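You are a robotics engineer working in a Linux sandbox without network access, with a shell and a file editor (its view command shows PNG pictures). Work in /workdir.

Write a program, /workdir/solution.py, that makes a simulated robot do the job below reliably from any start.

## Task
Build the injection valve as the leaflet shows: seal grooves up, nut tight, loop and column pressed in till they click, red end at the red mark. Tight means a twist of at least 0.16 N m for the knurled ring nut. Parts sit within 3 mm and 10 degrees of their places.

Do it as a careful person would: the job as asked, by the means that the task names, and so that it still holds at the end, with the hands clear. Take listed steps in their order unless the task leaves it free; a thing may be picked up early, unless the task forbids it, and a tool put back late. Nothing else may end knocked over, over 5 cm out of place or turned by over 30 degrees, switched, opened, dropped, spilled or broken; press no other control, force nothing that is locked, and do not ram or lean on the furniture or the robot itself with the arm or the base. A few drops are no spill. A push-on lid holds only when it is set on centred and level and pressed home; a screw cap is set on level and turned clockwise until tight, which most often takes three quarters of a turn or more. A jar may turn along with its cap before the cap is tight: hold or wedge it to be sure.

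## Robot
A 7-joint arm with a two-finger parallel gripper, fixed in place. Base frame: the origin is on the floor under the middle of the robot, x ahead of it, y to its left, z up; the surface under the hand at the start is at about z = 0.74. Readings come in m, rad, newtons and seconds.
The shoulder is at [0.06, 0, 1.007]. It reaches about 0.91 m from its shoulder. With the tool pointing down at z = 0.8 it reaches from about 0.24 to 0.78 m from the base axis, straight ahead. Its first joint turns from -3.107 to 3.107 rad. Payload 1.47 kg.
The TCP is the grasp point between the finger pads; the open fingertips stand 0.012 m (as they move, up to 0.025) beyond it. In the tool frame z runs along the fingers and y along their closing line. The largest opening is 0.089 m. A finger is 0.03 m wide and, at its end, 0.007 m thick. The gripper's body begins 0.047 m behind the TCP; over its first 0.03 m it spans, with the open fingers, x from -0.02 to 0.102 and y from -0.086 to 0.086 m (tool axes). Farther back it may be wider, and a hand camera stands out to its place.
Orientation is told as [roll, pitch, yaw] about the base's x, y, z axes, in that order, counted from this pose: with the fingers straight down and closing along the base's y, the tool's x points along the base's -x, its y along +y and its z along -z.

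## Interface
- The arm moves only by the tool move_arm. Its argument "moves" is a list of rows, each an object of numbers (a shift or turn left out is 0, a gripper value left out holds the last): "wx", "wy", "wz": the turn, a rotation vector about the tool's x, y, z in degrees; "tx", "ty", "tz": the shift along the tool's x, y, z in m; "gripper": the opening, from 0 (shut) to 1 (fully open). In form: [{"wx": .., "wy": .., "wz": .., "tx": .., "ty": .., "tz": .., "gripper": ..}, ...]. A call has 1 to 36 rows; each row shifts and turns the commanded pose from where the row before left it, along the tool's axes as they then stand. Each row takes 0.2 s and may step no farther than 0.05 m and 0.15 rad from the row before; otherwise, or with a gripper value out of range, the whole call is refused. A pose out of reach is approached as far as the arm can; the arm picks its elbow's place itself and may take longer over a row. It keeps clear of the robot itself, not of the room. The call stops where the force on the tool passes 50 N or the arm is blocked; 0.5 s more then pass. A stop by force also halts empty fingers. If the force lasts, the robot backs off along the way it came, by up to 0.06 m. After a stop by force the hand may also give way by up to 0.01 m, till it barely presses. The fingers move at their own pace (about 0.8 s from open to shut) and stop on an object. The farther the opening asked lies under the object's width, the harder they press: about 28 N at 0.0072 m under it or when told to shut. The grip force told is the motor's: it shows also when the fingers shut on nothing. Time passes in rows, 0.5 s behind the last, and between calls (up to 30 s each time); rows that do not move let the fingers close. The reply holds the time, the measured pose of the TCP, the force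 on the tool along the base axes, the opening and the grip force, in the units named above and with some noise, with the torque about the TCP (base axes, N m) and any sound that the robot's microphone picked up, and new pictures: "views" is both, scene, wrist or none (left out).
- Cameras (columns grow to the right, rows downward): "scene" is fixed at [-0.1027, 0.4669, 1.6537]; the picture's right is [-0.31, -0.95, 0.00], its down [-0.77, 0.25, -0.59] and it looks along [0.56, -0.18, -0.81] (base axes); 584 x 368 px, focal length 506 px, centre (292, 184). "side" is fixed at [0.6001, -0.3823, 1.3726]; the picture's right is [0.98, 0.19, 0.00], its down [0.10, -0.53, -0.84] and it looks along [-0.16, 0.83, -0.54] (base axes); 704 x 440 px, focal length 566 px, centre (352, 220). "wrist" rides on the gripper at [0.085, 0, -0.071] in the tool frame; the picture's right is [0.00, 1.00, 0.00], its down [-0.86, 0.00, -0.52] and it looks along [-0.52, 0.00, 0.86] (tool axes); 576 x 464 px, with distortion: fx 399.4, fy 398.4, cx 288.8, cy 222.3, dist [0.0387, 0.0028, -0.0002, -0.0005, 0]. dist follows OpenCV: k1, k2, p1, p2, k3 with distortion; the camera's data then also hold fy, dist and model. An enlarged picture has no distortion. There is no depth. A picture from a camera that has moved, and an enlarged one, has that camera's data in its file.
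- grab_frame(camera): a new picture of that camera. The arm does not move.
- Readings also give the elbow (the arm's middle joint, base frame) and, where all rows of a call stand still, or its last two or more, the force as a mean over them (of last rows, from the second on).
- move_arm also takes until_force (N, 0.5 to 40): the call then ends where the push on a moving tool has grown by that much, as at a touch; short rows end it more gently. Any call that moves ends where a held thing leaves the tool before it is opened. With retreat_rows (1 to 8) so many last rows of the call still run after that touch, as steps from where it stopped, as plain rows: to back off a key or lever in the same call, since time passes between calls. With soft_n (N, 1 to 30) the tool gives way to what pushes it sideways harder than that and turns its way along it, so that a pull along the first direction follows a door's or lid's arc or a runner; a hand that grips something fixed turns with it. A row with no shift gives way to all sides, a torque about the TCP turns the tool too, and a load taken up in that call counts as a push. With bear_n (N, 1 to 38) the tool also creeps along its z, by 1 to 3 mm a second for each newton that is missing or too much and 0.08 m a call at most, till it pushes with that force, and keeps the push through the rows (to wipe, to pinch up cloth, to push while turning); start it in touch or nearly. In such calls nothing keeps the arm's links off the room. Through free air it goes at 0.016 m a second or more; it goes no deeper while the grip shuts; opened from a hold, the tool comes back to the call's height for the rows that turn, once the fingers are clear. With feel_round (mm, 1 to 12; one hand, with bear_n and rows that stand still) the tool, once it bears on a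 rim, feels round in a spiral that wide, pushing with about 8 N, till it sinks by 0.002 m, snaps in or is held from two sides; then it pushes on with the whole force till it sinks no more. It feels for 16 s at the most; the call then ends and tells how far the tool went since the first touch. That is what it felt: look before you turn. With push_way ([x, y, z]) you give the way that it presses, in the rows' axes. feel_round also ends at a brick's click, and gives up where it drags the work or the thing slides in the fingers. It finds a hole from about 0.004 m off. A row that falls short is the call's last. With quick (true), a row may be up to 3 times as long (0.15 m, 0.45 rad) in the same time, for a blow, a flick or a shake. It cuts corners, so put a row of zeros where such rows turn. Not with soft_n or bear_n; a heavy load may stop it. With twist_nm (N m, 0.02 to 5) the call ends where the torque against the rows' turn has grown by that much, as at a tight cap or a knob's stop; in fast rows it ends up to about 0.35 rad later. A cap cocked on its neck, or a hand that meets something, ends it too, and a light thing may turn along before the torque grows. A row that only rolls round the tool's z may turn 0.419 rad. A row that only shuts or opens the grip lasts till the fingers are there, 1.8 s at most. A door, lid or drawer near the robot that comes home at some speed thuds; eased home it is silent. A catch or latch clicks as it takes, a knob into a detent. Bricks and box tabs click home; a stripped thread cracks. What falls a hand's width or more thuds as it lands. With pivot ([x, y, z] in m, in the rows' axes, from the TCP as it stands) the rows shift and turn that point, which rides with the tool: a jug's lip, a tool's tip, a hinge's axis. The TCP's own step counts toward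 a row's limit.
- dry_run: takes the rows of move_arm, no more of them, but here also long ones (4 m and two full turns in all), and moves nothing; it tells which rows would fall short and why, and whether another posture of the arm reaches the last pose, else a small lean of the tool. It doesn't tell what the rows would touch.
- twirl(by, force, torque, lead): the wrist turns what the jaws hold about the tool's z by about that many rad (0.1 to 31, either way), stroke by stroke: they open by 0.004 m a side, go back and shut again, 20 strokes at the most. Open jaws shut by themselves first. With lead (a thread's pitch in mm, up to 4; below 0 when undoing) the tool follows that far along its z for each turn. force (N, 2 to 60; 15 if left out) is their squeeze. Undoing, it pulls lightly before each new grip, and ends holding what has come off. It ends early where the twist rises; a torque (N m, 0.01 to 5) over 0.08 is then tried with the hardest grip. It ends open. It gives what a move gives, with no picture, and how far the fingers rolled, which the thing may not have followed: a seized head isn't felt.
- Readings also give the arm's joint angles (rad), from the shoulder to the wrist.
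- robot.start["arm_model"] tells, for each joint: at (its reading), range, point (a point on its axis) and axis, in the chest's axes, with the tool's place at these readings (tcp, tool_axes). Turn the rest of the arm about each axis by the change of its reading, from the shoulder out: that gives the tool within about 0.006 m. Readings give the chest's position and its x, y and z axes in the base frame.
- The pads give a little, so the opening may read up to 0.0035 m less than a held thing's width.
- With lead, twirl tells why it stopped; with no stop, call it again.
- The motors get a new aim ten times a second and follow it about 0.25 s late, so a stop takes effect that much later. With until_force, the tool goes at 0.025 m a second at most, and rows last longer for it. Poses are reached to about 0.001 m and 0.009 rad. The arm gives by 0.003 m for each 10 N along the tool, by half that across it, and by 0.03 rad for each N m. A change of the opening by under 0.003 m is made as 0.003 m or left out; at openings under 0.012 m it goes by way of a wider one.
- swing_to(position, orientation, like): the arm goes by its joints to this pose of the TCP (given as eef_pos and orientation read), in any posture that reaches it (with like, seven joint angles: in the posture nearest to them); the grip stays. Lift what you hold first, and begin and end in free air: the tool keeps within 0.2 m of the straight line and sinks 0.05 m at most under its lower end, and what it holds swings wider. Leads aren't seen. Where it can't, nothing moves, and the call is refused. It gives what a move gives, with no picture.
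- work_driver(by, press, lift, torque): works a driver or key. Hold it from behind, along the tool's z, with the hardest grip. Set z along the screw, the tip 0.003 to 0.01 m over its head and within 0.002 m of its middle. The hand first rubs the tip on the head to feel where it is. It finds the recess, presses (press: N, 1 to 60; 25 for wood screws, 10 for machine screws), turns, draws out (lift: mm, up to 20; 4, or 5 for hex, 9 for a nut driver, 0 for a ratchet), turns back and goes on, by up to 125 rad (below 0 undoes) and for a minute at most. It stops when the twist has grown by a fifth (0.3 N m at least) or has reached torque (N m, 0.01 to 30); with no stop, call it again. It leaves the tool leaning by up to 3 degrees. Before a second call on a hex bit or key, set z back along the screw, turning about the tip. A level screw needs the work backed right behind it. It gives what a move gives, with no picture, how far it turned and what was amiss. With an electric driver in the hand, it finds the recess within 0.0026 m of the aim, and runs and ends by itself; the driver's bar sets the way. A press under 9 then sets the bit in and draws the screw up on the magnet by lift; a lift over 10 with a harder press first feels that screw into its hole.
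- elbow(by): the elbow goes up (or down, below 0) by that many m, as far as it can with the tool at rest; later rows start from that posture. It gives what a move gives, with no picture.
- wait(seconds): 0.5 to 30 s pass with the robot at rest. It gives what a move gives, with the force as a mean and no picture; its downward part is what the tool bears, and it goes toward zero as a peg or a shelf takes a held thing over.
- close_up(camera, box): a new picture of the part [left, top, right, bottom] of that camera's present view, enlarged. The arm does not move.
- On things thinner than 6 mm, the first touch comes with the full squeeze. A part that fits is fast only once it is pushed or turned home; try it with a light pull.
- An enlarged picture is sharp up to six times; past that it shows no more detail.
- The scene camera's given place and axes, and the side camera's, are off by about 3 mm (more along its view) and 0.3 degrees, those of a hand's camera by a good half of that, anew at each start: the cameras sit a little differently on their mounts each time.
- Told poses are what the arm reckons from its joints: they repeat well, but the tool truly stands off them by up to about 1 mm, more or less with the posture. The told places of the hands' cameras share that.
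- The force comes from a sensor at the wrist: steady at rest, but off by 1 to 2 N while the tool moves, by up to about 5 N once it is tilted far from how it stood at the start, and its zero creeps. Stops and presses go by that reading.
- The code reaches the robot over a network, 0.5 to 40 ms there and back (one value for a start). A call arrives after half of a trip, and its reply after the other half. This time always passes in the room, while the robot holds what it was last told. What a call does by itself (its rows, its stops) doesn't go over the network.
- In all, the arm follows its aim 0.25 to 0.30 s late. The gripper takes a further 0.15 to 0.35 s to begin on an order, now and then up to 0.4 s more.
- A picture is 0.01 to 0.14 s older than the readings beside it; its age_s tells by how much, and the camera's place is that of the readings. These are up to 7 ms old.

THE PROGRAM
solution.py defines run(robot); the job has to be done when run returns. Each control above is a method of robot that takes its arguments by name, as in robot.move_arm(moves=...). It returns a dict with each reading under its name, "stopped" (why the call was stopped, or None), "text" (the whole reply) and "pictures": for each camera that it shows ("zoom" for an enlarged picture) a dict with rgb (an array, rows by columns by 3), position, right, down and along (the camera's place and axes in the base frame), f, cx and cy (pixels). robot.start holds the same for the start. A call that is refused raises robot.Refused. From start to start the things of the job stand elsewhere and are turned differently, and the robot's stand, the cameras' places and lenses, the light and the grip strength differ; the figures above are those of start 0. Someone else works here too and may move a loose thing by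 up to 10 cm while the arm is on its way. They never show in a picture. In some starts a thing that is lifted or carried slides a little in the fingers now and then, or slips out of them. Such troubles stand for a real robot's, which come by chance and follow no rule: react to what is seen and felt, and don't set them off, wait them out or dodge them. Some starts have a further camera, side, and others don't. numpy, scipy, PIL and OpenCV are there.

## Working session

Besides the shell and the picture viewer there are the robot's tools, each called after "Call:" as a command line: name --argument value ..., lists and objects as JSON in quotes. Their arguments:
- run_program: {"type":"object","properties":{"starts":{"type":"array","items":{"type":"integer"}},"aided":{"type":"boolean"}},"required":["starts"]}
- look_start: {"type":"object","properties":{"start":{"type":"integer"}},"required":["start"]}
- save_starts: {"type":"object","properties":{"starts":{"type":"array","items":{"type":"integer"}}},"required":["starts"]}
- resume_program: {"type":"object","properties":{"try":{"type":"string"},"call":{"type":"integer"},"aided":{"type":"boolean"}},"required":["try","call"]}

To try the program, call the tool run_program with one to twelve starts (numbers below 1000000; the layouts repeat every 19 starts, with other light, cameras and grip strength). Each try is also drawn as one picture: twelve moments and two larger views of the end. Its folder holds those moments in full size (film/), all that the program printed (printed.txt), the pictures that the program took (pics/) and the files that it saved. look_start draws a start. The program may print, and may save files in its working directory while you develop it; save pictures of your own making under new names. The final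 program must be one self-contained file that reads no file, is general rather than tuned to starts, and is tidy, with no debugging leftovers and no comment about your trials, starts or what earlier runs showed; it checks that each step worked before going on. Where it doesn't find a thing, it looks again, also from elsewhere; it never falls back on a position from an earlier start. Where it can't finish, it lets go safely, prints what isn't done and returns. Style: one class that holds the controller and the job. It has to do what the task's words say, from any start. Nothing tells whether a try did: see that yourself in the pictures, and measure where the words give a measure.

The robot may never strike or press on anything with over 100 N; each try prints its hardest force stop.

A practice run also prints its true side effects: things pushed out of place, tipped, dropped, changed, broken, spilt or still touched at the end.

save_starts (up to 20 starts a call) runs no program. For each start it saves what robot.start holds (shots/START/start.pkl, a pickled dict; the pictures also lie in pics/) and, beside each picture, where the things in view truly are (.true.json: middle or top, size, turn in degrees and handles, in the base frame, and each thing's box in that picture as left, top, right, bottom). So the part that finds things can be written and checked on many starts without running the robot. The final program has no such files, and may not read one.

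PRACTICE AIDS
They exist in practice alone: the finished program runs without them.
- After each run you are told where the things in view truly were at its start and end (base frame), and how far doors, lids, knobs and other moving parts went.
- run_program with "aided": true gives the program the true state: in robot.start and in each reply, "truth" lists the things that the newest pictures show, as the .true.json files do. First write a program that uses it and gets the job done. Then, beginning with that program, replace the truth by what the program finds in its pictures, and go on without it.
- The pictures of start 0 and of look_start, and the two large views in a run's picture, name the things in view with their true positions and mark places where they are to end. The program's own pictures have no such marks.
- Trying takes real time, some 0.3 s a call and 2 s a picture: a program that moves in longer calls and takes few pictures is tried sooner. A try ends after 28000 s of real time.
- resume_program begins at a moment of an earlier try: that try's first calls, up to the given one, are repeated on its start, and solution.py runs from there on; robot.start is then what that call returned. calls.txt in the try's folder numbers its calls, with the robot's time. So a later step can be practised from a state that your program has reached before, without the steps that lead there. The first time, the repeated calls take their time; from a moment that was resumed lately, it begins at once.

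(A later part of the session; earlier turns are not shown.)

```bash
cd /workdir && wc -l src/*.py && cat src/g_job.py | sed -n 1,520p
```

```text
   64 src/a_geometry.py
  212 src/b_models.py
  248 src/c_fit.py
  214 src/d_find.py
   85 src/e_arm.py
  132 src/f_plan.py
  926 src/g_job.py
 1881 total
# ---------------------------------------------------------------- the controller and the job

# Overhead stations: bearing from the shoulder in degrees, and distance from it.
OVERHEAD = [(0, 440), (28, 440), (56, 440), (62, 710), (42, 710), (22, 710), (2, 710)]
FARTHER = [(-22, 680), (-35, 440), (30, 560), (85, 440), (85, 680)]
# Stations round the valve: bearing from straight outwards, and elevation.
ALL_ROUND = [(-2.1, 1.03), (-1, 1.35), (0, 1.03), (1, 1.35), (2.1, 1.03)]
SLANTING = [(0.9, 0.85), (-0.9, 0.85), (2.1, 0.95), (-2.1, 0.95)]
SQUEEZE, HOVER = 7.5, 20
ON_TABLE = (2, 2, 0.6, 0, 0, 0.05)
ANYHOW = (2, 2, 2, 0.04, 0.04, 0.05)
UNSURE = (3, 3, 7, 0.05, 0.05, 0.05)
SWINGS = [0, *np.outer([0.1, 0.2, *np.arange(0.35, 1.8, 0.13)], BOTH).ravel()]
NUDGES = [(0, 0), (0, 0), (0.8, 0.8), (-0.8, -0.8)]
WIGGLE = [(*1.3 * min(k / 8, 1, (20 - k) / 4) * np.array([np.cos(k * PI / 4), np.sin(k * PI / 4)]),
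           -min(k, 3.5)) for k in range(1, 21)]


class ValveBuilder:
    """A step that fails raises RuntimeError; the part is then looked for and tried again."""

    def __init__(self, robot):
        self.robot = robot
        self.arm = arm_of(robot.start)
        self.shoulder = self.arm["points"][1]
        self.reading = robot.start
        self.tool = self.aim = tool_pose(robot.start)
        self.first_view = view_of(robot.start["pictures"]["wrist"])
        self.mount = np.eye(4)
        self.places = {}
        self.last_seen = {}
        self.footprint = []
        self.overhead = []
        self.strange = np.zeros((0, 3))
        self.shunned = []
        self.shoved = []
        self.holding = self.held = self.held_width = None
        self.current = None
        self.clicked = set()
        self.done = set()

    # ------------------------------------------------------------ moving

    @property
    def width(self):
        return 1000 * self.reading["width"]

    def note(self, reading, aim=None, trust=1.0):
        """Take in a reply; tells whether the call ran to its end.  The arm settles a little
        beside its aim, so the aim that is kept leans to the measured pose only by `trust`."""
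        self.reading, self.tool = reading, tool_pose(reading)
        if "snap" in reading["text"] or "click" in reading["text"]:
            self.clicked.add(self.current)
        whole = not reading["stopped"] and "out of reach" not in reading["text"]
        if whole and aim is not None:
            miss = inverse(aim) @ self.tool
            self.aim = aim @ shift(*trust * miss[:3, 3]) @ turn(*trust * rotation_of(miss))
        else:
            self.aim = self.tool
        if self.holding and ("left the tool" in reading["text"]
                             or self.width < self.held_width - 4):
            self.last_seen[self.holding], self.holding = self.tool @ self.held, None
            raise RuntimeError("it slipped out of the fingers")
        return whole

    def follow(self, poses, opening=None, trust=0.4, **options):
        """Take the tool through the poses; tells whether it got to the last one."""
        for begin in range(0, len(poses), 36):
            batch = poses[begin:begin + 36]
            rows = rows_through(self.aim, batch)
            if opening is not None:
                rows[0]["gripper"] = float(np.clip(opening / FULL_OPENING, 0, 1))
            if not self.note(self.robot.move_arm(moves=rows, **options), batch[-1], trust):
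                return False
        return True

    def move(self, pose, pitch=20, **options):
        return self.follow(between(self.aim, pose, pitch), **options)

    def set_fingers(self, opening):
        self.follow([self.aim], opening, 0)

    def swing(self, pose):
        """Go to a pose in free air by the joints, into the posture that plans rely on."""
        joints = posture(self.arm, pose)
        if joints is None:
            return False
        angles = Rotation.from_matrix((pose @ LEVEL_TOOL)[:3, :3]).as_euler("xyz")
        try:
            return self.note(self.robot.swing_to(position=(pose[:3, 3] / 1000).tolist(),
                                                 orientation=angles.tolist(),
                                                 like=joints.tolist()))
        except self.robot.Refused:
            return False

    def raised(self, pose, height):
        """The pose taken up to that height, and towards the shoulder as far as reach demands."""
        pose = shift(z=max(height - pose[2, 3], 0)) @ pose
        inward = (self.shoulder - pose[:3, 3]) * [1, 1, 0]
        for k in np.arange(0, 0.2, 0.01):
            if posture(self.arm, shift(*k * inward) @ pose, -0.1) is not None:
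                return shift(*k * inward) @ pose
        return pose

    def route(self, pose, joints, opening):
        """The way up and across to over the pose that clears everything, as low as that allows.
        The tool turns on it as it would if the joints went evenly to their new angles."""
        pitch, lowest, room = (25, TABLE + 50, 18) if self.holding else (40, TABLE + 100, 7)
        now = np.array(self.reading["joint angles"])
        count = 1 + int(max(np.linalg.norm((pose - self.aim)[:2, 3]) / (0.9 * pitch),
                            np.linalg.norm(joints - now) / 0.13))
        shares = np.linspace(0, 1, 2 * count + 1)[1:]
        across = np.stack([forward(self.arm, now + k * (joints - now))[0] for k in shares])
        across[-1] = pose
        best, least = None, np.inf
        for height in np.arange(max(min(self.tool[2, 3], pose[2, 3]), lowest), TABLE + 520, 15):
            if height / 30 > least:
                break
            top, over = self.raised(self.aim, height), self.raised(pose, height)
            across[:, :3, 3] = top[:3, 3] + np.outer(shares, (over - top)[:3, 3])
            cost = height / 30
            for step in across[::-1]:
                if cost < least:
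                    cost = max(cost, height / 30 + 30 * (room - self.gap(step, opening)),
                               height / 30 + room + 3 - self.strange_gap(step, opening))
            if cost < least:
                least, best = cost, [top, *across[1::2].copy()]
        return between(self.aim, best[0], 25) + [
            step for a, b in zip(best, best[1:]) for step in between(a, b, pitch)]

    def travel(self, pose, opening=None):
        """Go to a pose over everything that stands about; the last of a descent is felt.
        An arm that has strayed from its usual posture is first swung back into it, high up."""
        joints, now = posture(self.arm, pose, 0), self.reading["joint angles"]
        if joints is None:
            raise RuntimeError("a pose is out of reach")
        if abs(now[2]) > (1.0 if self.holding else 0.45) or abs(now[4]) > 2.4:
            self.move(self.raised(self.aim, TABLE + 290), 25)
            self.swing(self.raised(pose, TABLE + 290))
        way, low = self.route(pose, joints, max(self.width, opening or 0)), TABLE + 100
        way += [step for step in between(way[-1], pose, 25) if step[2, 3] > low]
        if self.follow(way, opening, 0.7) and pose[2, 3] <= low:
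            self.move(pose, 5, until_force=8)
        if np.linalg.norm(self.tool[:3, 3] - pose[:3, 3]) > 12:
            self.shunned.append(self.tool)
            self.move(shift(z=25) @ self.aim, 5)
            raise RuntimeError("the arm was held up on its way")

    def settle(self, pose):
        """Go to a pose close by, and once more if the tool still stands beside it."""
        if (self.move(pose, 5, until_force=8)
                and np.linalg.norm(self.tool[:2, 3] - pose[:2, 3]) > 0.7):
            self.move(pose, 5)

    # ------------------------------------------------------------ room

    def things(self, *but):
        return [(MODELS[name], pose) for name, pose in self.places.items() if name not in but]

    def hand(self, opening, shut_to=None):
        """Boxes round the hand and, unless a grip is being tried, round what it holds."""
        boxes = hand_boxes(opening, shut_to)
        if self.holding and shut_to is None:
            points = apply(self.held, MODELS[self.holding]["skin"])
            boxes.append(tuple(np.c_[points.min(0), points.max(0)].ravel()))
        return tuple(boxes)

    def gap(self, tool, opening, shut_to=None, but=None):
        """How far the hand keeps from the known things; the table is known most surely."""
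        boxes = self.hand(opening, shut_to)
        gap = apply(tool, box_corners(boxes))[:, 2].min() - TABLE
        gap += 4 * (gap > 1.2)
        for thing, pose in self.things(but):
            local = inverse(tool) @ pose
            if gap > 0 and np.linalg.norm(apply(local, thing["middle"])) < thing["radius"] + 220:
                gap = min(gap, box_gap(boxes, apply(local, thing["skin"])))
        return gap

    def strange_gap(self, tool, opening):
        return box_gap(self.hand(opening), apply(inverse(tool), self.strange))

    def risk(self, tool, opening):
        """The cost of coming near strange things, or near a pose in which the hand was stopped."""
        unlike = [np.linalg.norm((tool - pose)[:3] * [120, 120, 120, 1]) for pose in self.shunned]
        return (max(0, 8 - self.strange_gap(tool, opening)) ** 2 / 10
                + sum(max(0, 11 - distance / 10) for distance in unlike))

    def is_open(self, tool, opening, name):
        """Whether the hand can pass through this pose on its way to or from a part."""
        return (posture(self.arm, tool) is not None and self.gap(tool, opening, opening, name) > 1
                and self.strange_gap(tool, opening) > -3)

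    def may_reach(self, tool, width):
        """A quick test: the hand points downwards, clears the table and is within arm's length."""
        return (tool[2, 2] < -0.4 and np.linalg.norm(apply(tool, WRIST) - self.shoulder) < REACH
                and apply(tool, box_corners(self.hand(width + 5, width)))[:, 2].min() > TABLE + 1.2)

    def outwards(self, tool):
        """How far the hand camera faces away from the shoulder, which suits the wrist."""
        return tool[:2, 0] @ (tool[:3, 3] - self.shoulder)[:2]

    def best_goal(self, name, held, width, goals, least=np.inf, slack=1.2):
        """(cost, goal) for the goal to which the hand brings a part most easily."""
        best, options = None, [(goal, goal @ inverse(held)) for goal in goals]
        for goal, tool in sorted(options, key=lambda option: -self.outwards(option[1])):
            cost = 20 * (1 + tool[2, 2]) ** 2
            if cost >= least or not self.may_reach(shift(z=slack) @ tool, width):
                continue
            joints = posture(self.arm, tool, 0.3 - slack / 10)
            if joints is not None and cost + abs(joints[6]) / 3 < least:
                gap = self.gap(tool, width + 5, width, name)
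                cost += abs(joints[6]) / 3 + cramped(gap + 1.5 + slack) + self.risk(tool, width + 5)
                if cost < least and all(self.is_open(pose, width + 5, name)
                                        for pose in (shift(z=70) @ tool, tool @ shift(z=-40))):
                    least, best = cost, goal
        return least, best

    def plan(self, name, goals, least):
        """The best grip for taking the part to one of `goals(held)`, or None."""
        pose, best = self.places[name], None
        for cost, held, width in grips_of(name, pose):
            if cost >= least:
                break
            tool = pose @ inverse(held)
            if not self.may_reach(tool, width) or not any(
                    self.may_reach(goal @ inverse(held), width) for goal in goals(held)):
                continue
            squeeze, opening = min(
                (cramped(self.gap(tool, width + spare, width, name)) + extra, width + spare)
                for spare, extra in ((10, 0), (5, 1.5)))
            joints = posture(self.arm, tool, 0.2) if cost + squeeze < least else None
            if joints is None:
                continue
            cost += squeeze + abs(joints[6]) / 4 + self.risk(tool, opening)
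            onward, goal = self.best_goal(name, held, width, goals(held), least - cost, 0)
            back = max(35, fingertip(width) - apply(held, MODELS[name]["skin"])[:, 2].min() + 12)
            if goal is not None and self.is_open(tool @ shift(z=-back), opening, name):
                least = cost + onward
                best = dict(held=held, width=width, opening=opening, back=back, goal=goal)
        return best

    def surroundings(self, name):
        """Points on everything but the part."""
        return np.vstack([self.strange] + [apply(pose, thing["skin"])
                                           for thing, pose in self.things(name)])

    def free_spots(self, name):
        """A few roomy, handy places on the table, among the places where things stood."""
        start = (self.tool if self.holding else self.places[name])[:2, 3]
        others, best = cKDTree(self.surroundings(name)[:, :2]), []

        def cost(spot):
            return (3 * max(0, 90 - others.query(spot)[0]) + 0.25 * np.linalg.norm(spot - start)
                    + abs(np.linalg.norm(spot - self.shoulder[:2]) - 480))

        for spot in sorted((a + k * (b - a) for a, b in itertools.combinations(self.footprint, 2)
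                            for k in np.linspace(0, 1, 7)), key=cost):
            if not best or others.query(spot)[0] > 45 and cKDTree(best).query(spot)[0] > 70:
                best.append(spot)
        return best[:3]

    def seat(self, name):
        return self.places["base"] @ PARTS[name]["seat"] if name in PARTS else self.places["base"]

    def seat_goals(self, name):
        return lambda held: twins(name, shift(z=PARTS[name]["short"]) @ self.seat(name), held)

    def detours(self, name):
        """Ways to lay a part down so that it can be taken again better, the best first:
        those that leave it standing, and those that leave it lying."""
        spec, standing, lying = PARTS[name], [], []
        leans = [] if name in CLICKING else sorted({0, spec["rights"] / 2, spec["rights"]})
        side = spec["tilts"][name not in CLICKING]
        bearings = [[PI, 2, -2]] if name == "column" else np.outer((0.4, 1.0, 1.6), BOTH)
        for spot in self.free_spots(name):
            inward = np.arctan2(*(self.shoulder[:2] - spot)[::-1])
            standing += [table_goals(name, spot, lean, inward + np.arange(8) * PI / 4)
                         for lean in leans]
            lying += [table_goals(name, spot, tilt, inward + np.array(asides))
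                      for tilt in (side, side + 0.1) for asides in bearings]
        return standing, lying

    def choose_grip(self, name):
        """An easy grip that takes the part to its seat; else one that leads to such a grip;
        else an awkward one; else one that at least lays it down differently; else None."""
        seat, (standing, lying) = self.seat_goals(name), self.detours(name)
        ways = [*standing, seat] if PARTS[name]["rights"] else [seat, *standing]
        for goals, limit in [(seat, 9)] + [(way, 25) for way in ways + lying]:
            grip = self.plan(name, goals, limit)
            if grip and (goals is seat or abs(grip["goal"] - self.places[name])[:3, 2:].max(0)
                         @ [100, 1] > 40):
                return dict(grip, detour=None if goals is seat else goals)
        return None

    # ------------------------------------------------------------ seeing

    def fingers(self):
        return [(hand_model(self.width), self.tool)]

    def in_the_way(self, *but):
        things = self.things(*but) + self.fingers()
        if self.holding not in (None, *but):
            things.append((MODELS[self.holding], self.tool @ self.held))
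        return things

    def overview(self):
        return view_of(self.robot.grab_frame(camera="wrist")["pictures"]["wrist"], self.mount)

    def close_up(self, points, margin):
        """An enlarged view of the points."""
        camera = self.tool @ inverse(self.arm["tool"]) @ self.first_view["told"] @ self.mount
        pixels, scale = project(dict(self.first_view, camera=camera), points)
        low, high, size = pixels.min(0), pixels.max(0), self.first_view["size"]
        span = size * np.clip(((high - low + 2 * margin / scale.mean()) / size).max(), 1 / 6, 1)
        corner = np.clip((low + high - span) / 2, 0, size - span)
        box = np.round([*corner, *corner + span]).astype(int).tolist()
        return view_of(self.robot.close_up(camera="wrist", box=box)["pictures"]["zoom"], self.mount)

    def refine(self, name, pose, views, play, doubt):
        """(share, pose) of a thing that is nearly there, but may be spun by up to `play`."""
        thing, others = MODELS[name], self.in_the_way(name)
        play = min(play, {"column": PI / 6, "loop": 0.3}.get(name, PI / 2))
        if len(thing["marks"]):
            pose = spin(thing, pose, views[0], np.arange(-play, play, 0.045), others)
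        pose, share, _ = polish(thing, pose, views, doubt, others=others, rough=thing["rough"])
        if doubt is ANYHOW:
            level, score, _ = polish(thing, levelled(name, pose), views, ON_TABLE, others=others,
                                     rough=thing["rough"])
            if score > share - 0.06:
                share, pose = score, level
        if name == "nut" and abs(pose[2, 2]) < 0.7 and not knurl_agrees(views[0], pose):
            share /= 2
        return share, facing(name, views[0], pose)

    def fit(self, name, pose, view, reach, doubt):
        """Fit a resting thing that may be off by `reach`: (share, pose)."""
        thing, others = MODELS[name], self.in_the_way(name)
        pose = sweep(thing, pose, view, reach, others=others)[1]
        if abs(pose[2, 2]) < 0.97 or name in ("base", "stand"):
            pose = wheel(thing, pose, view, apply(pose, thing["middle"]),
                         np.arange(-0.2, 0.201, 0.01), 0.8)
            pose = sweep(thing, pose, view, 3, others=others)[1]
        return self.refine(name, pose, [view], PI / 2, doubt)

    def sight(self, name, pose, reach):
        """Look closely at a thing that should rest at about this pose: (share, pose)."""
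        points = apply(pose, MODELS[name]["skin"])
        view = self.close_up(points, reach)
        plain = abs(pose[2, 2]) > 0.995 and points[:, 2].min() < TABLE + 20
        return self.fit(name, pose, view, reach, ON_TABLE if plain else ANYHOW)

    def landing(self, name, lie, key, view, pixel):
        """Where a key that is seen at the pixel is, if its thing lies like that on whatever
        is under it; None if that is out of reach."""
        height = apply(resting(name, lie), key[1])[2]
        ray = cast(view, pixel, TABLE + height + np.arange(130, -1, -1))
        hit = np.zeros(len(ray), bool)
        for thing, pose in self.things(name):
            hit |= within(thing["solid"], apply(inverse(pose), ray - (height - 0.4) * UP), -0.1)
        point = ray[max(hit.argmax() - 1, 0)] if hit.any() else ray[-1]
        return point if 200 < np.linalg.norm((point - self.shoulder)[:2]) < 930 else None

    def leads(self, name, view, ignored=False):
        """(key, pixel) for the patches of a thing's colours that no other loose part explains."""
        loose = self.things(name, "base", "stand", "loop", *self.done)
        covered = shadow_of(view, self.fingers() + loose, 2)
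        return [(key, pixel) for key in KEYS[name]
                for pixel in patches(view, key[0], *key[2:], covered | ignored)
                if not covered[int(pixel[1]), int(pixel[0])]]

    def overlap(self, name, pose):
        """The share of a part that would be sunk in the table or in other things in that pose;
        the stand is loose, and may have been nudged."""
        thing = MODELS[name]
        core = thing["middle"] + 0.85 * (thing["skin"] - thing["middle"])
        core = apply(pose, core[fills(thing, core)])
        sunk = core[:, 2] < TABLE - 3
        for other, place in self.things(name):
            sunk |= fills(other, apply(inverse(place), core),
                          -7 if other is MODELS["stand"] else -0.5)
        return sunk.mean()

    def spot(self, name, view, leads):
        """(share, pose) of the best find of a thing that rests on the table as it usually does."""
        lie, found, best = (FLAT if name in CLICKING else 0, 0), [], (0.0, None)
        for key, pixel in leads:
            point = self.landing(name, lie, key, view, pixel)
            if point is not None and point[2] < TABLE + apply(resting(name, lie), key[1])[2] + 1:
                found += guesses(name, lie, view, key, point)
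        for pose in itertools.islice(distinct(found, 0.47), 2):
            if best[0] < 0.8:
                best = max(best, self.sight(name, pose, 6), key=first)
        return best

    def make_out(self, name, key, view, pixel):
        """(share, pose) of a part that may lie in any way, with that key at the pixel."""
        thing, others, found = MODELS[name], self.in_the_way(name), []
        tilts = [*PARTS[name]["tilts"], *np.arange(0.3, FLAT if name in FLAT_RINGS else PI, 0.3)]
        rolls = dict(loop=5, rotor=2).get(name, 1)
        lies = list(itertools.product(tilts, np.arange(rolls) * PI / rolls))
        points = [self.landing(name, lie, key, view, pixel) for lie in lies]
        if any(point is None for point in points):
            return 0.0, None
        room = np.linalg.norm(thing["skin"] - key[1], axis=1).max()
        view = self.close_up(np.stack(points), room + 8)
        for lie, point in zip(lies, points):
            found += guesses(name, lie, view, key, point, 1.0)
        best = 0.0, None
        for pose in itertools.islice(distinct(found, 0.35), 8):
            if best[0] < 0.8:
                pose = tumble(thing, pose, view, others)[1]
                share, pose = self.refine(name, pose, [view], PI / 2, UNSURE)
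                if share > best[0] and self.overlap(name, shift(z=5) @ pose) < 0.08:
                    best = share, pose
        return best

    def pin_down(self, name, pose, view):
        """(share, pose) of a part in this view and another one together, which tells its height
        and unmasks look-alikes."""
        thing, middle = MODELS[name], apply(pose, MODELS[name]["middle"])
        ray = middle - view["camera"][:3, 3]
        self.travel(self.above(middle, np.copysign(150, np.cross(middle - self.shoulder, ray)[2])))
        other = self.close_up(apply(pose, thing["skin"]), 16)
        axes = [ray / np.linalg.norm(ray), 0.1 * other["camera"][:3, 1]]
        pose = sweep(thing, pose, other, 25, axes, self.in_the_way(name))[1]
        share, pose = self.refine(name, pose, [view, other], 0.3, ANYHOW)
        floats = self.overlap(name, shift(z=-12) @ pose) == 0
        return (share - 0.15 * floats) * (self.overlap(name, shift(z=1) @ pose) < 0.08), pose

    def adopt(self, name, finds):
        """Check the best of the (share, pose) finds from a second side; tells whether one held."""
        poses = itertools.islice(distinct(finds, max(0.48, max(finds, key=first)[0] - 0.15)), 3)
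        sights = [(pose, self.close_up(apply(pose, MODELS[name]["skin"]), 8)) for pose in poses]
        share, pose = max([(0.0, None)] + [self.pin_down(name, *sight) for sight in sights],
                          key=first)
        if share > 0.48:
            self.places[name] = pose
        return name in self.places

    def look_for(self, name, view, leads):
        """Follow up the leads in a view from above; tells whether the part was found."""
        finds = [self.spot(name, view, leads)]
        for key, pixel in sorted(leads, key=lambda lead: lead[0][0] == "dot")[:10]:
            if max(finds, key=first)[0] < 0.75:
                finds.append(self.make_out(name, key, view, pixel))
        return self.adopt(name, finds)

    def look_on_seat(self, name):
        """Look for a part that may have fallen into its seat or onto it: whether it has."""
        poses = [shift(z=PARTS[name][height]) @ self.seat(name) for height in ("short", "entry")]
        self.travel(self.above(poses[0][:3, 3], 0), FULL_OPENING)
        view, key = self.overview(), KEYS[name][-1]
        cocked = self.make_out(name, key, view, project(view, apply(poses[1], key[1]))[0])
        return self.adopt(name, [cocked] + [self.sight(name, pose, 8) for pose in poses])

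    def overhead_pose(self, bearing, distance, height=500):
        point = self.shoulder + distance * np.array([np.cos(bearing), np.sin(bearing), 0])
        return station(point * [1, 1, 0] + TABLE * UP, height, bearing, PI / 2)

    def above(self, point, aside):
        """An overhead station that far to the left of a point."""
        x, y, _ = point - self.shoulder
        distance = np.clip(np.hypot(x, y) - 30, 400, 720)
        return self.overhead_pose(np.arctan2(y, x) + aside / distance, distance, 400)

    def views_beside(self):
        """Views from two places near this one, by which to tell heights."""
        pose = self.aim
        left = pose[:3, 1]
        for step in (65 * left, 30 * left + 58 * np.cross(UP, left)):
            self.move(shift(*step) @ pose, 40)
            yield self.overview()

    def survey(self):
        """Find every thing from above, and map what else stands about."""
        shares, sights = {name: 0.55 for name in KEYS if name != "loop"}, []
        for bearing, distance in OVERHEAD + FARTHER:
            if len(sights) >= len(OVERHEAD) and len(self.places) == len(KEYS):
                break
            pose = self.overhead_pose(np.radians(bearing), distance)
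            if not self.swing(pose):
                continue
            view = dict(self.overview(), station=pose)
            for name in [name for name in shares if shares[name] < 0.8]:
                share, pose = self.spot(name, view, self.leads(name, view))
                if share > shares[name]:
                    shares[name], self.places[name] = share, pose
            if "stand" in self.places:
                self.places["loop"] = self.places["stand"] @ LOOP_IN_STAND
            sights.append((view, self.fingers(), list(self.views_beside())))
        if "base" not in self.places:
            raise RuntimeError("the valve's base was not found")
        self.footprint = [pose[:2, 3] for pose in self.places.values()]
        self.strange = pillars(np.vstack([
            relief(view, beside, shadow_of(view, self.things() + fingers, 6))
            for view, fingers, beside in sights]))
        for view, _, _ in sights:
            view["tone"][shadow_of(view, self.things("base", "stand"), 2)] = 0
            self.overhead.append(view)

    def keep_track(self, view):
        """Find anew, or forget, the loose parts that this view shows to have left their places."""
        covered = shadow_of(view, self.fingers(), 25)
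        for name in sorted(set(self.places) - self.done - {"base", "stand", "loop"}):
            pixel = project(view, apply(self.places[name], MODELS[name]["middle"]))[0].astype(int)
            if (in_picture(view, pixel, 40) and not covered[pixel[1], pixel[0]]
                    and self.sight(name, self.places[name], 5)[0] < 0.45):
                self.last_seen[name] = self.places.pop(name)
                share, pose = self.spot(name, view, self.leads(name, view))
                if share > 0.65:
                    self.places[name] = pose

    def search(self, name):
        """Look for a part that is not where it was: on its seat if it was lost near that, then
        where the table has changed since the survey, and then everywhere."""
        self.move(self.raised(self.aim, TABLE + 230))
        near = self.last_seen.get(name, self.places["base"])[:3, 3]
        if np.linalg.norm(near[:2] - self.seat(name)[:2, 3]) < 45 and self.look_on_seat(name):
            return
        stations = [(view["station"], view) for view in sorted(
```

```bash
cd /workdir && cat src/g_job.py | sed -n 520,930p
```

```text
        stations = [(view["station"], view) for view in sorted(
            self.overhead, key=lambda view: np.linalg.norm(view["camera"][:3, 3] - near))]
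        stations += [(self.above(near, aside), None) for aside in (0, 130, -130)]
        stations += [(self.overhead_pose(np.radians(b), d), None) for b, d in FARTHER + OVERHEAD]
        for pose, before in stations:
            if posture(self.arm, pose) is None:
                continue
            self.travel(pose, FULL_OPENING)
            view = self.overview()
            self.keep_track(view)
            ignored = before is not None and unchanged(view, before)
            if name == "loop":
                share, pose = self.spot("stand", view, self.leads("stand", view, ignored))
                if share > 0.7:
                    self.places.update(stand=pose, loop=pose @ LOOP_IN_STAND)
                    return
            if self.look_for(name, view, self.leads(name, view, ignored)):
                return
        raise RuntimeError("it was not found")

    def walk_round(self, point, stations):
        """Take the camera to each of the stations round a point that has room and is in reach."""
        outward = np.arctan2(*(point - self.shoulder)[1::-1])
        for bearing, elevation in stations:
            for distance in (240, 300):
                pose = station(point, distance, outward + bearing, elevation)
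                if posture(self.arm, pose) is not None and self.gap(pose, self.width) > 12:
                    self.travel(pose)
                    yield
                    break

    def calibrate(self):
        """Look at the base from several sides, to learn how the camera sits on the hand."""
        sights, base = [], self.places["base"]
        for _ in self.walk_round(apply(base, [45, 0, 60]), ALL_ROUND):
            view = self.close_up(apply(base, MODELS["base"]["edges"][:, :3]), 12)
            found = self.fit("base", base, view, 10, [2, 2, 2, 0, 0, 0.02])[1]
            _, share, matches = polish(MODELS["base"], found, [view], [1, 1, 1, 0.005, 0.005, 0.01],
                                       others=self.in_the_way("base"))
            if share > 0.5:
                sights.append(matches)
        if len(sights) < 2:
            raise RuntimeError("the valve's base was not made out")
        self.mount, self.places["base"] = calibrate(base, sights)
        for view in self.overhead:
            view["camera"] = view["told"] @ self.mount

    def measure_held(self):
        """See how the part sits in the fingers by now: it may have rolled, slid or swung."""
        thing, axes, others = MODELS[self.holding], self.tool[:3, :3], self.fingers()
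        pose = self.tool @ self.held
        view = self.close_up(apply(pose, thing["skin"]), 10)

        def slid(start, reach):
            return sweep(thing, start, view, reach, axes.T[::2], others)

        if self.holding == "column":
            pose = spin(thing, pose, view, np.arange(-PI / 6, PI / 6, 0.05), others)
        if self.holding == "loop":
            pose = max((swivel(pose, roll * pose[:3, 1], apply(pose, COIL))
                        for roll in np.arange(-12, 13) * 0.03), key=lambda p: slid(p, 8)[0])
        best, found = 0.4, pose
        for swing in (None, *SWINGS):
            start, loose, size = pose, 1 if swing is None else 2.5, abs(swing or 0)
            if swing is not None:
                start = slid(swivel(pose, swing * axes[:, 1], apply(self.tool, [0, 0, 20])),
                             12 + 10 * size)[1]
            doubt = np.array([1.2, 0.5, 0.8, 0.008, 0.025, 0.02]) * [loose, 1, loose, 1, loose, 1]
            start, share, _ = polish(thing, start, [view], doubt, axes, others, thing["rough"])
            share -= min(0.3 * size + 0.01 * np.linalg.norm(start[:3, 3] - pose[:3, 3]), 0.17)
            if share > best + 0.04:
                best, found = share, start
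            if best > (0.88 if swing is None else 0.8 if size < 0.4 else 0.62):
                break
        if PARTS[self.holding]["turns"]:
            share, spun = self.refine(self.holding, found, [view], 0.35, [0.3] * 3 + [0.01] * 3)
            found = spun if share > best + (0.05 if self.holding == "loop" else -0.02) else found
        self.held = inverse(self.tool) @ found

    def drift_of(self, mate, around):
        """The motion that takes a thing of the valve from its seat to where it is seen."""
        seat, view = self.seat(mate), self.close_up(around, 6)
        doubt = [0.7, 0.7, 0.15, 0, 0, 0.015 if mate in PARTS else 0.002]
        seen, share, _ = polish(MODELS[mate], seat, [view], doubt, others=self.in_the_way(mate))
        seen = shift(z=seat[2, 3] - seen[2, 3]) @ seen
        return seen @ inverse(seat) if share > 0.55 else np.eye(4)

    # ------------------------------------------------------------ handling

    def shoves(self, name):
        """(cost, tool pose, way, kind) for moving a part into the open with the shut fingertips:
        by a push at its foot or its top, or by a drag from above.  What has been tried with the
        part in this place comes last."""
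        pose, goal, others = self.places[name], self.free_spots(name)[0], self.surroundings(name)
        points = apply(pose, MODELS[name]["skin"][::3])
        middle, low, high = points.mean(0), points[:, 2].min(), points[:, 2].max()
        tops = points[points[:, 2] > high - 1]
        top, others = tops.mean(0), cKDTree(others[others[:, 2] > low + 3])
        hinge = np.cross(middle - self.shoulder, UP)
        tried = [(kind, ahead) for where, kind, ahead in self.shoved
                 if np.linalg.norm(where - middle) < 14]
        for bearing, length in itertools.product(np.arange(16) * PI / 8, (45, 18)):
            ahead = np.array([np.cos(bearing), np.sin(bearing), 0])
            way, left = length * ahead, np.cross(UP, ahead)
            cost = (np.linalg.norm((middle + way)[:2] - goal) / 20 - length / 20
                    - min(others.query(points + way)[0].min(), 30) / 6
                    + sum(40 * self.overlap(name, shift(*k * ahead + UP) @ pose)
                          for k in (6, 14, length)))
            places = [(0, "foot", middle, low + 2.5), (1.5, "foot", middle + 7 * left, low + 2.5),
                      (1.5, "foot", middle - 7 * left, low + 2.5), (2, "top", top, high - 5),
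                      (3, "drag", tops[cKDTree(tops).query(top)[1]], high)]
            for (extra, kind, point, height), lean, yaw in itertools.product(
                    places, (0, 0.3, 0.6), bearing + np.arange(4) * PI / 2):
                extra += sum(2 + 3 * (before @ ahead > 0.6) for how, before in tried if how == kind)
                tool = turn(*lean * hinge / np.linalg.norm(hinge)) @ turn(z=yaw) @ LEVEL_TOOL
                corners = apply(tool, box_corners(self.hand(0)))
                lowest = corners[corners[:, 2] < corners[:, 2].min() + 0.5].mean(0)
                yield (cost + extra + 4 * lean, shift(*np.r_[point[:2], height] - lowest) @ tool,
                       way, kind)

    def shove(self, name):
        """Move a part that can't be gripped where it lies."""
        points = apply(self.places[name], MODELS[name]["skin"][::3])
        for _, tool, way, kind in sorted(self.shoves(name), key=first):
            ahead, drags = way / np.linalg.norm(way), kind == "drag"
            while not drags and box_gap(self.hand(0), apply(inverse(tool), points)) < 3:
                tool = shift(*-ahead) @ tool
            if all(self.is_open(pose, 0, name) and self.risk(pose, 0) < 5
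                   for pose in (tool, shift(*way / 2) @ tool, shift(*way) @ tool)):
                self.shoved.append((points.mean(0), kind, ahead))
                self.travel(shift(z=8) @ tool, 0)
                self.last_seen[name] = self.places.pop(name)
                self.move(shift(z=-6 * drags) @ tool, 1, until_force=3)
                self.move(shift(*way - 1.2 * drags * UP) @ self.aim, 3, until_force=6 + 4 * drags)
                self.move(shift(*-4 * ahead * (not drags) + 60 * UP) @ self.aim, 10)
                return
        self.last_seen[name] = self.places.pop(name)
        raise RuntimeError("there is no way to get at it")

    def pick(self, name, grip):
        """Take the part; False if a last look shows that it lies otherwise than planned."""
        before, held, back = self.places[name], grip["held"], grip["back"]
        self.travel(before @ inverse(held) @ shift(z=-back), grip["opening"])
        self.last_seen[name] = self.places.pop(name)
        share, pose = self.sight(name, before, 10)
        if share < 0.5:
            return False
        self.places[name] = pose
        if abs(pose[2, 2]) < 0.7 and name != "loop":
            change = inverse(before) @ pose
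            held = held @ turn(z=np.arctan2(change[1, 0], change[0, 0]))
        tool = pose @ inverse(held)
        change = held @ inverse(before) @ tool
        if np.linalg.norm(change[:3, 3]) > 7 or np.linalg.norm(rotation_of(change)) > 0.15:
            return False
        self.settle(tool @ shift(z=6 - back))
        self.move(tool, 4, until_force=6)
        if np.linalg.norm(self.tool[:3, 3] - tool[:3, 3]) < 3:
            self.set_fingers(grip["width"] - SQUEEZE)
        self.places.pop(name)
        if abs(self.width - grip["width"] + 1) > 3:
            self.shunned.append(self.tool)
            self.let_go(grip["opening"], back)
            raise RuntimeError("the fingers missed it")
        self.holding, self.held, self.held_width = name, inverse(self.tool) @ pose, self.width
        self.clicked.discard(name)
        self.held = shift(y=-apply(self.held, MODELS[name]["middle"])[1] / 2) @ self.held
        self.move(shift(z=10) @ self.aim, 3)
        return True

    def let_go(self, opening, back):
        if self.holding:
            self.places[self.holding] = self.tool @ self.held
        self.holding = None
        self.set_fingers(opening)
        self.move(self.aim @ shift(z=-back), 10)

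    def hover(self, goals, height):
        """Carry the held part over the best of the goals, and measure it there: that goal."""
        for _ in range(2):
            goal = self.best_goal(self.holding, self.held, self.held_width, goals(self.held))[1]
            if goal is None:
                raise RuntimeError("it sits badly in the fingers")
            self.travel(shift(z=height) @ goal @ inverse(self.held))
            self.measure_held()
            miss = inverse(shift(z=height) @ goal) @ self.tool @ self.held
            if np.linalg.norm(miss[:3, 3]) < 6 and np.linalg.norm(rotation_of(miss)) < 0.08:
                break
        return goal

    def put_down(self, goals):
        """Lay the held part on the table; it may settle, so its place counts as unknown."""
        goal = self.hover(goals, HOVER)
        self.settle(shift(z=5) @ goal @ inverse(self.held))
        self.move(shift(z=-4) @ goal @ inverse(self.held), 1, until_force=3.5)
        name = self.holding
        self.let_go(self.held_width + 16, 45)
        self.last_seen[name] = self.places.pop(name)

    def fetch(self, name):
        """Get the part into the fingers, by way of the table if it can't go straight in;
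        False if it turns out to be in its seat."""
        for _ in range(7):
            if name not in self.places:
                self.search(name)
            if self.is_seated(name):
                return False
            grip = self.choose_grip(name)
            if grip is None:
                self.shove(name)
            elif self.pick(name, grip):
                if not grip["detour"]:
                    return True
                self.put_down(grip["detour"])
        raise RuntimeError("it could not be brought into a fit position")

    # ------------------------------------------------------------ the job

    def offset(self, name, pose):
        """How far a part is beside and above its seat, and by what angle it is off."""
        seat = self.seat(name)
        if name in REVERSIBLE and pose[2, 2] < 0:
            pose = pose @ turned_over(REVERSIBLE[name])
        angle = angle_between(pose[:3, 2], seat[:3, 2])
        if PARTS[name]["turns"]:
            angle = max(angle, abs(wrap(angle_between(pose[:3, 0], seat[:3, 0]), PI)))
        way = pose[:3, 3] - seat[:3, 3]
        return np.hypot(*way[:2]), way[2], angle

    def is_seated(self, name):
        """Whether the part is in its seat; the nut need not be screwed down for that."""
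        if name not in self.places:
            return False
        beside, height, angle = self.offset(name, self.places[name])
        return beside < 2.3 and -2.5 < height < (9 if name == "nut" else 2) and angle < 0.11

    def lower(self, tool):
        """Feel down to the tool pose, circling lightly on whatever stops it: whether it arrived."""
        for tries_left in (2, 1, 0):
            self.move(shift(z=-2) @ tool, 0.8, trust=0, until_force=3)
            height = self.tool[2, 3] - tool[2, 3]
            if height < 2 or not tries_left:
                return height < 2
            self.follow([shift(*step) @ shift(z=height) @ tool for step in WIGGLE], trust=0)

    def insert(self, name):
        """Lower the held part into its seat and leave it there."""
        spec = PARTS[name]
        entry = spec["entry"] - spec["short"]
        for nudge in NUDGES:
            goal = self.hover(self.seat_goals(name), entry + HOVER)
            drift = self.drift_of(spec["mate"], apply(goal, MODELS[name]["skin"]))
            tool = shift(*nudge) @ drift @ goal @ inverse(self.held)
            self.settle(shift(z=entry + 2.5) @ tool)
            if self.lower(tool):
                self.let_go(self.held_width + 7, 40)
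                return
            self.move(shift(z=entry + HOVER) @ tool, 6)
        raise RuntimeError("it doesn't go in")

    def inspect(self, name):
        """See how a part sits on the valve; tells whether it was made out."""
        thing, pose, others = MODELS[name], self.places[name], self.in_the_way(name)
        view = self.close_up(apply(pose, thing["skin"]), 12)
        across = np.cross(view["camera"][:3, 2], UP)
        axes = [across / np.linalg.norm(across), UP]
        seat = apply(self.seat(name), thing["middle"])
        best = 0.0
        for start in (shift(*seat - apply(pose, thing["middle"])) @ pose, pose,
                      sweep(thing, pose, view, 9, axes, others)[1]):
            if name == "column":
                start = spin(thing, start, view, np.arange(0, PI / 3, 0.05), others)
            found, share, _ = polish(thing, start, [view], [0.7, 0.7, 2, 0.02, 0.02, 0.03],
                                     others=others, rough=thing["rough"])
            if share > max(best, 0.45) + 0.04:
                best, self.places[name] = share, facing(name, view, found)
        return best > 0

    def confirm(self, name):
        """Whether a part is in its seat; while it doesn't seem to be, look from other sides.
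        One that isn't made out counts as lost."""
        middle = apply(self.seat(name), MODELS[name]["middle"])
        for _ in itertools.chain([None], itertools.islice(self.walk_round(middle, SLANTING), 2)):
            seen = self.inspect(name)
            if seen and self.is_seated(name):
                return True
        if not seen:
            self.last_seen[name] = self.places.pop(name)
        return False

    def over_seat(self, name, height):
        """The upright tool pose at that height over a part's seat, closing across it."""
        seat = self.places["base"] @ shift(*PARTS[name]["seat"][:3, 3] + height * UP)
        turns = [PI] if name == "column" else np.arange(12) * PI / 6
        return max((seat @ turn(z=a) @ LEVEL_TOOL for a in turns), key=self.outwards)

    def tighten(self):
        """Run the nut down its thread, and feel that it holds the twist."""
        tool = self.over_seat("nut", 48 + self.offset("nut", self.places["nut"])[1])
        self.travel(shift(z=40) @ tool, 68)
        self.move(tool, 4, until_force=6)
        for _ in range(3):
            if not self.note(self.robot.twirl(by=12, force=25, torque=TIGHT, lead=THREAD_PITCH)):
                break
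        self.set_fingers(55 - SQUEEZE)
        self.follow([self.aim @ turn(z=0.02 * k) for k in range(1, 25)], twist_nm=TIGHT)
        tight = bool(self.reading["stopped"]) and self.width > 50
        self.let_go(68, 45)
        self.places["nut"] = self.seat("nut")
        if not self.confirm("nut") or not tight or self.offset("nut", self.places["nut"])[1] > 2:
            raise RuntimeError("it is not tight")

    def press_home(self, name):
        """Push the part down with the shut fingertips, harder each time, till it clicks.
        Under load the hand strays outwards, so it is aimed a little inwards."""
        tool = self.over_seat(name, CLICKING[name] + fingertip(0))
        inward = (self.shoulder - tool[:3, 3]) * [1, 1, 0]
        way = 0.4 * inward / np.linalg.norm(inward) - UP
        self.travel(shift(z=14) @ tool, 0)
        self.set_fingers(0)
        self.settle(shift(z=4) @ tool)
        self.move(tool, 1, trust=0, until_force=8)
        for depth in (6, 11, 16, 21, 26, 30):
            if name in self.clicked or self.reading["ft_force"][2] > 32:
                break
            self.move(shift(*depth * way) @ tool, 1, trust=0, until_force=25)
        self.move(shift(z=3) @ tool, 2, trust=0)
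        self.move(shift(z=40) @ tool, 10, opening=45)
        self.confirm(name)
        if name not in self.clicked:
            raise RuntimeError("it didn't click")

    def install(self, name):
        """Take a part from wherever it is to its seat, and make it fast there."""
        self.current = name
        if self.holding or self.fetch(name):
            self.insert(name)
        self.confirm(name)
        if self.is_seated(name) and name == "nut":
            self.tighten()
        if self.is_seated(name) and name in CLICKING and name not in self.clicked:
            self.press_home(name)
        if not self.is_seated(name):
            raise RuntimeError("it doesn't sit in its place")

    def check_over(self):
        """Look once more at the parts that later work may have disturbed."""
        self.done -= {name for name in ("loop", "column", "vial") if not self.confirm(name)}

    def free_hand(self):
        """Lay down what is held; if need be as it hangs in the fingers, or where it came from."""
        if not self.holding:
            return
        name, origin = self.holding, self.last_seen[self.holding]
        self.move(shift(z=15) @ self.aim, 5)
        spots = [*self.free_spots(name), origin[:2, 3]]

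        def hanging(held):
            return [set_down(name, turn(z=k * PI / 4) @ self.tool @ held, spot)
                    for spot in spots for k in range(8)]

        for goals in itertools.chain(*self.detours(name), [hanging, lambda held: [origin]]):
            if self.best_goal(name, self.held, self.held_width, goals(self.held))[1] is not None:
                self.put_down(goals)
                break

    def attempt(self, step, *arguments):
        """Run a step; tells whether it worked, and prints why if it didn't."""
        try:
            step(*arguments)
        except (RuntimeError, ValueError, self.robot.Refused) as trouble:
            print(f"{' '.join([step.__name__, *arguments])}: {trouble}")
            return False
        return True

    def withdraw(self):
        """Leave the hand empty and clear; what it still holds is lowered till it rests."""
        if self.holding:
            self.move(shift(z=TABLE - self.aim[2, 3]) @ self.aim, 3, until_force=3.5)
            self.let_go(self.held_width + 16, 45)
        self.move(self.raised(self.aim, TABLE + 260))

    def assemble(self):
        """Fit the parts that are not yet done, in their order; tells whether all went in."""
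        for name in PARTS:
            for _ in range(7):
                if name in self.done or self.attempt(self.install, name):
                    self.done.add(name)
                    break
                self.attempt(self.free_hand)
            else:
                return False
        return True

    def build(self):
        """Do the whole job, and say what is left undone."""
        ready = self.attempt(self.survey) and any(self.attempt(self.calibrate) for _ in range(2))
        if ready and self.assemble():
            self.attempt(self.check_over)
            self.assemble()
        self.attempt(self.withdraw)
        undone = [spec["label"] for name, spec in PARTS.items() if name not in self.done]
        print("Not fitted: " + ", ".join(undone) if undone else "The valve is built.")


def run(robot):
    ValveBuilder(robot).build()
```

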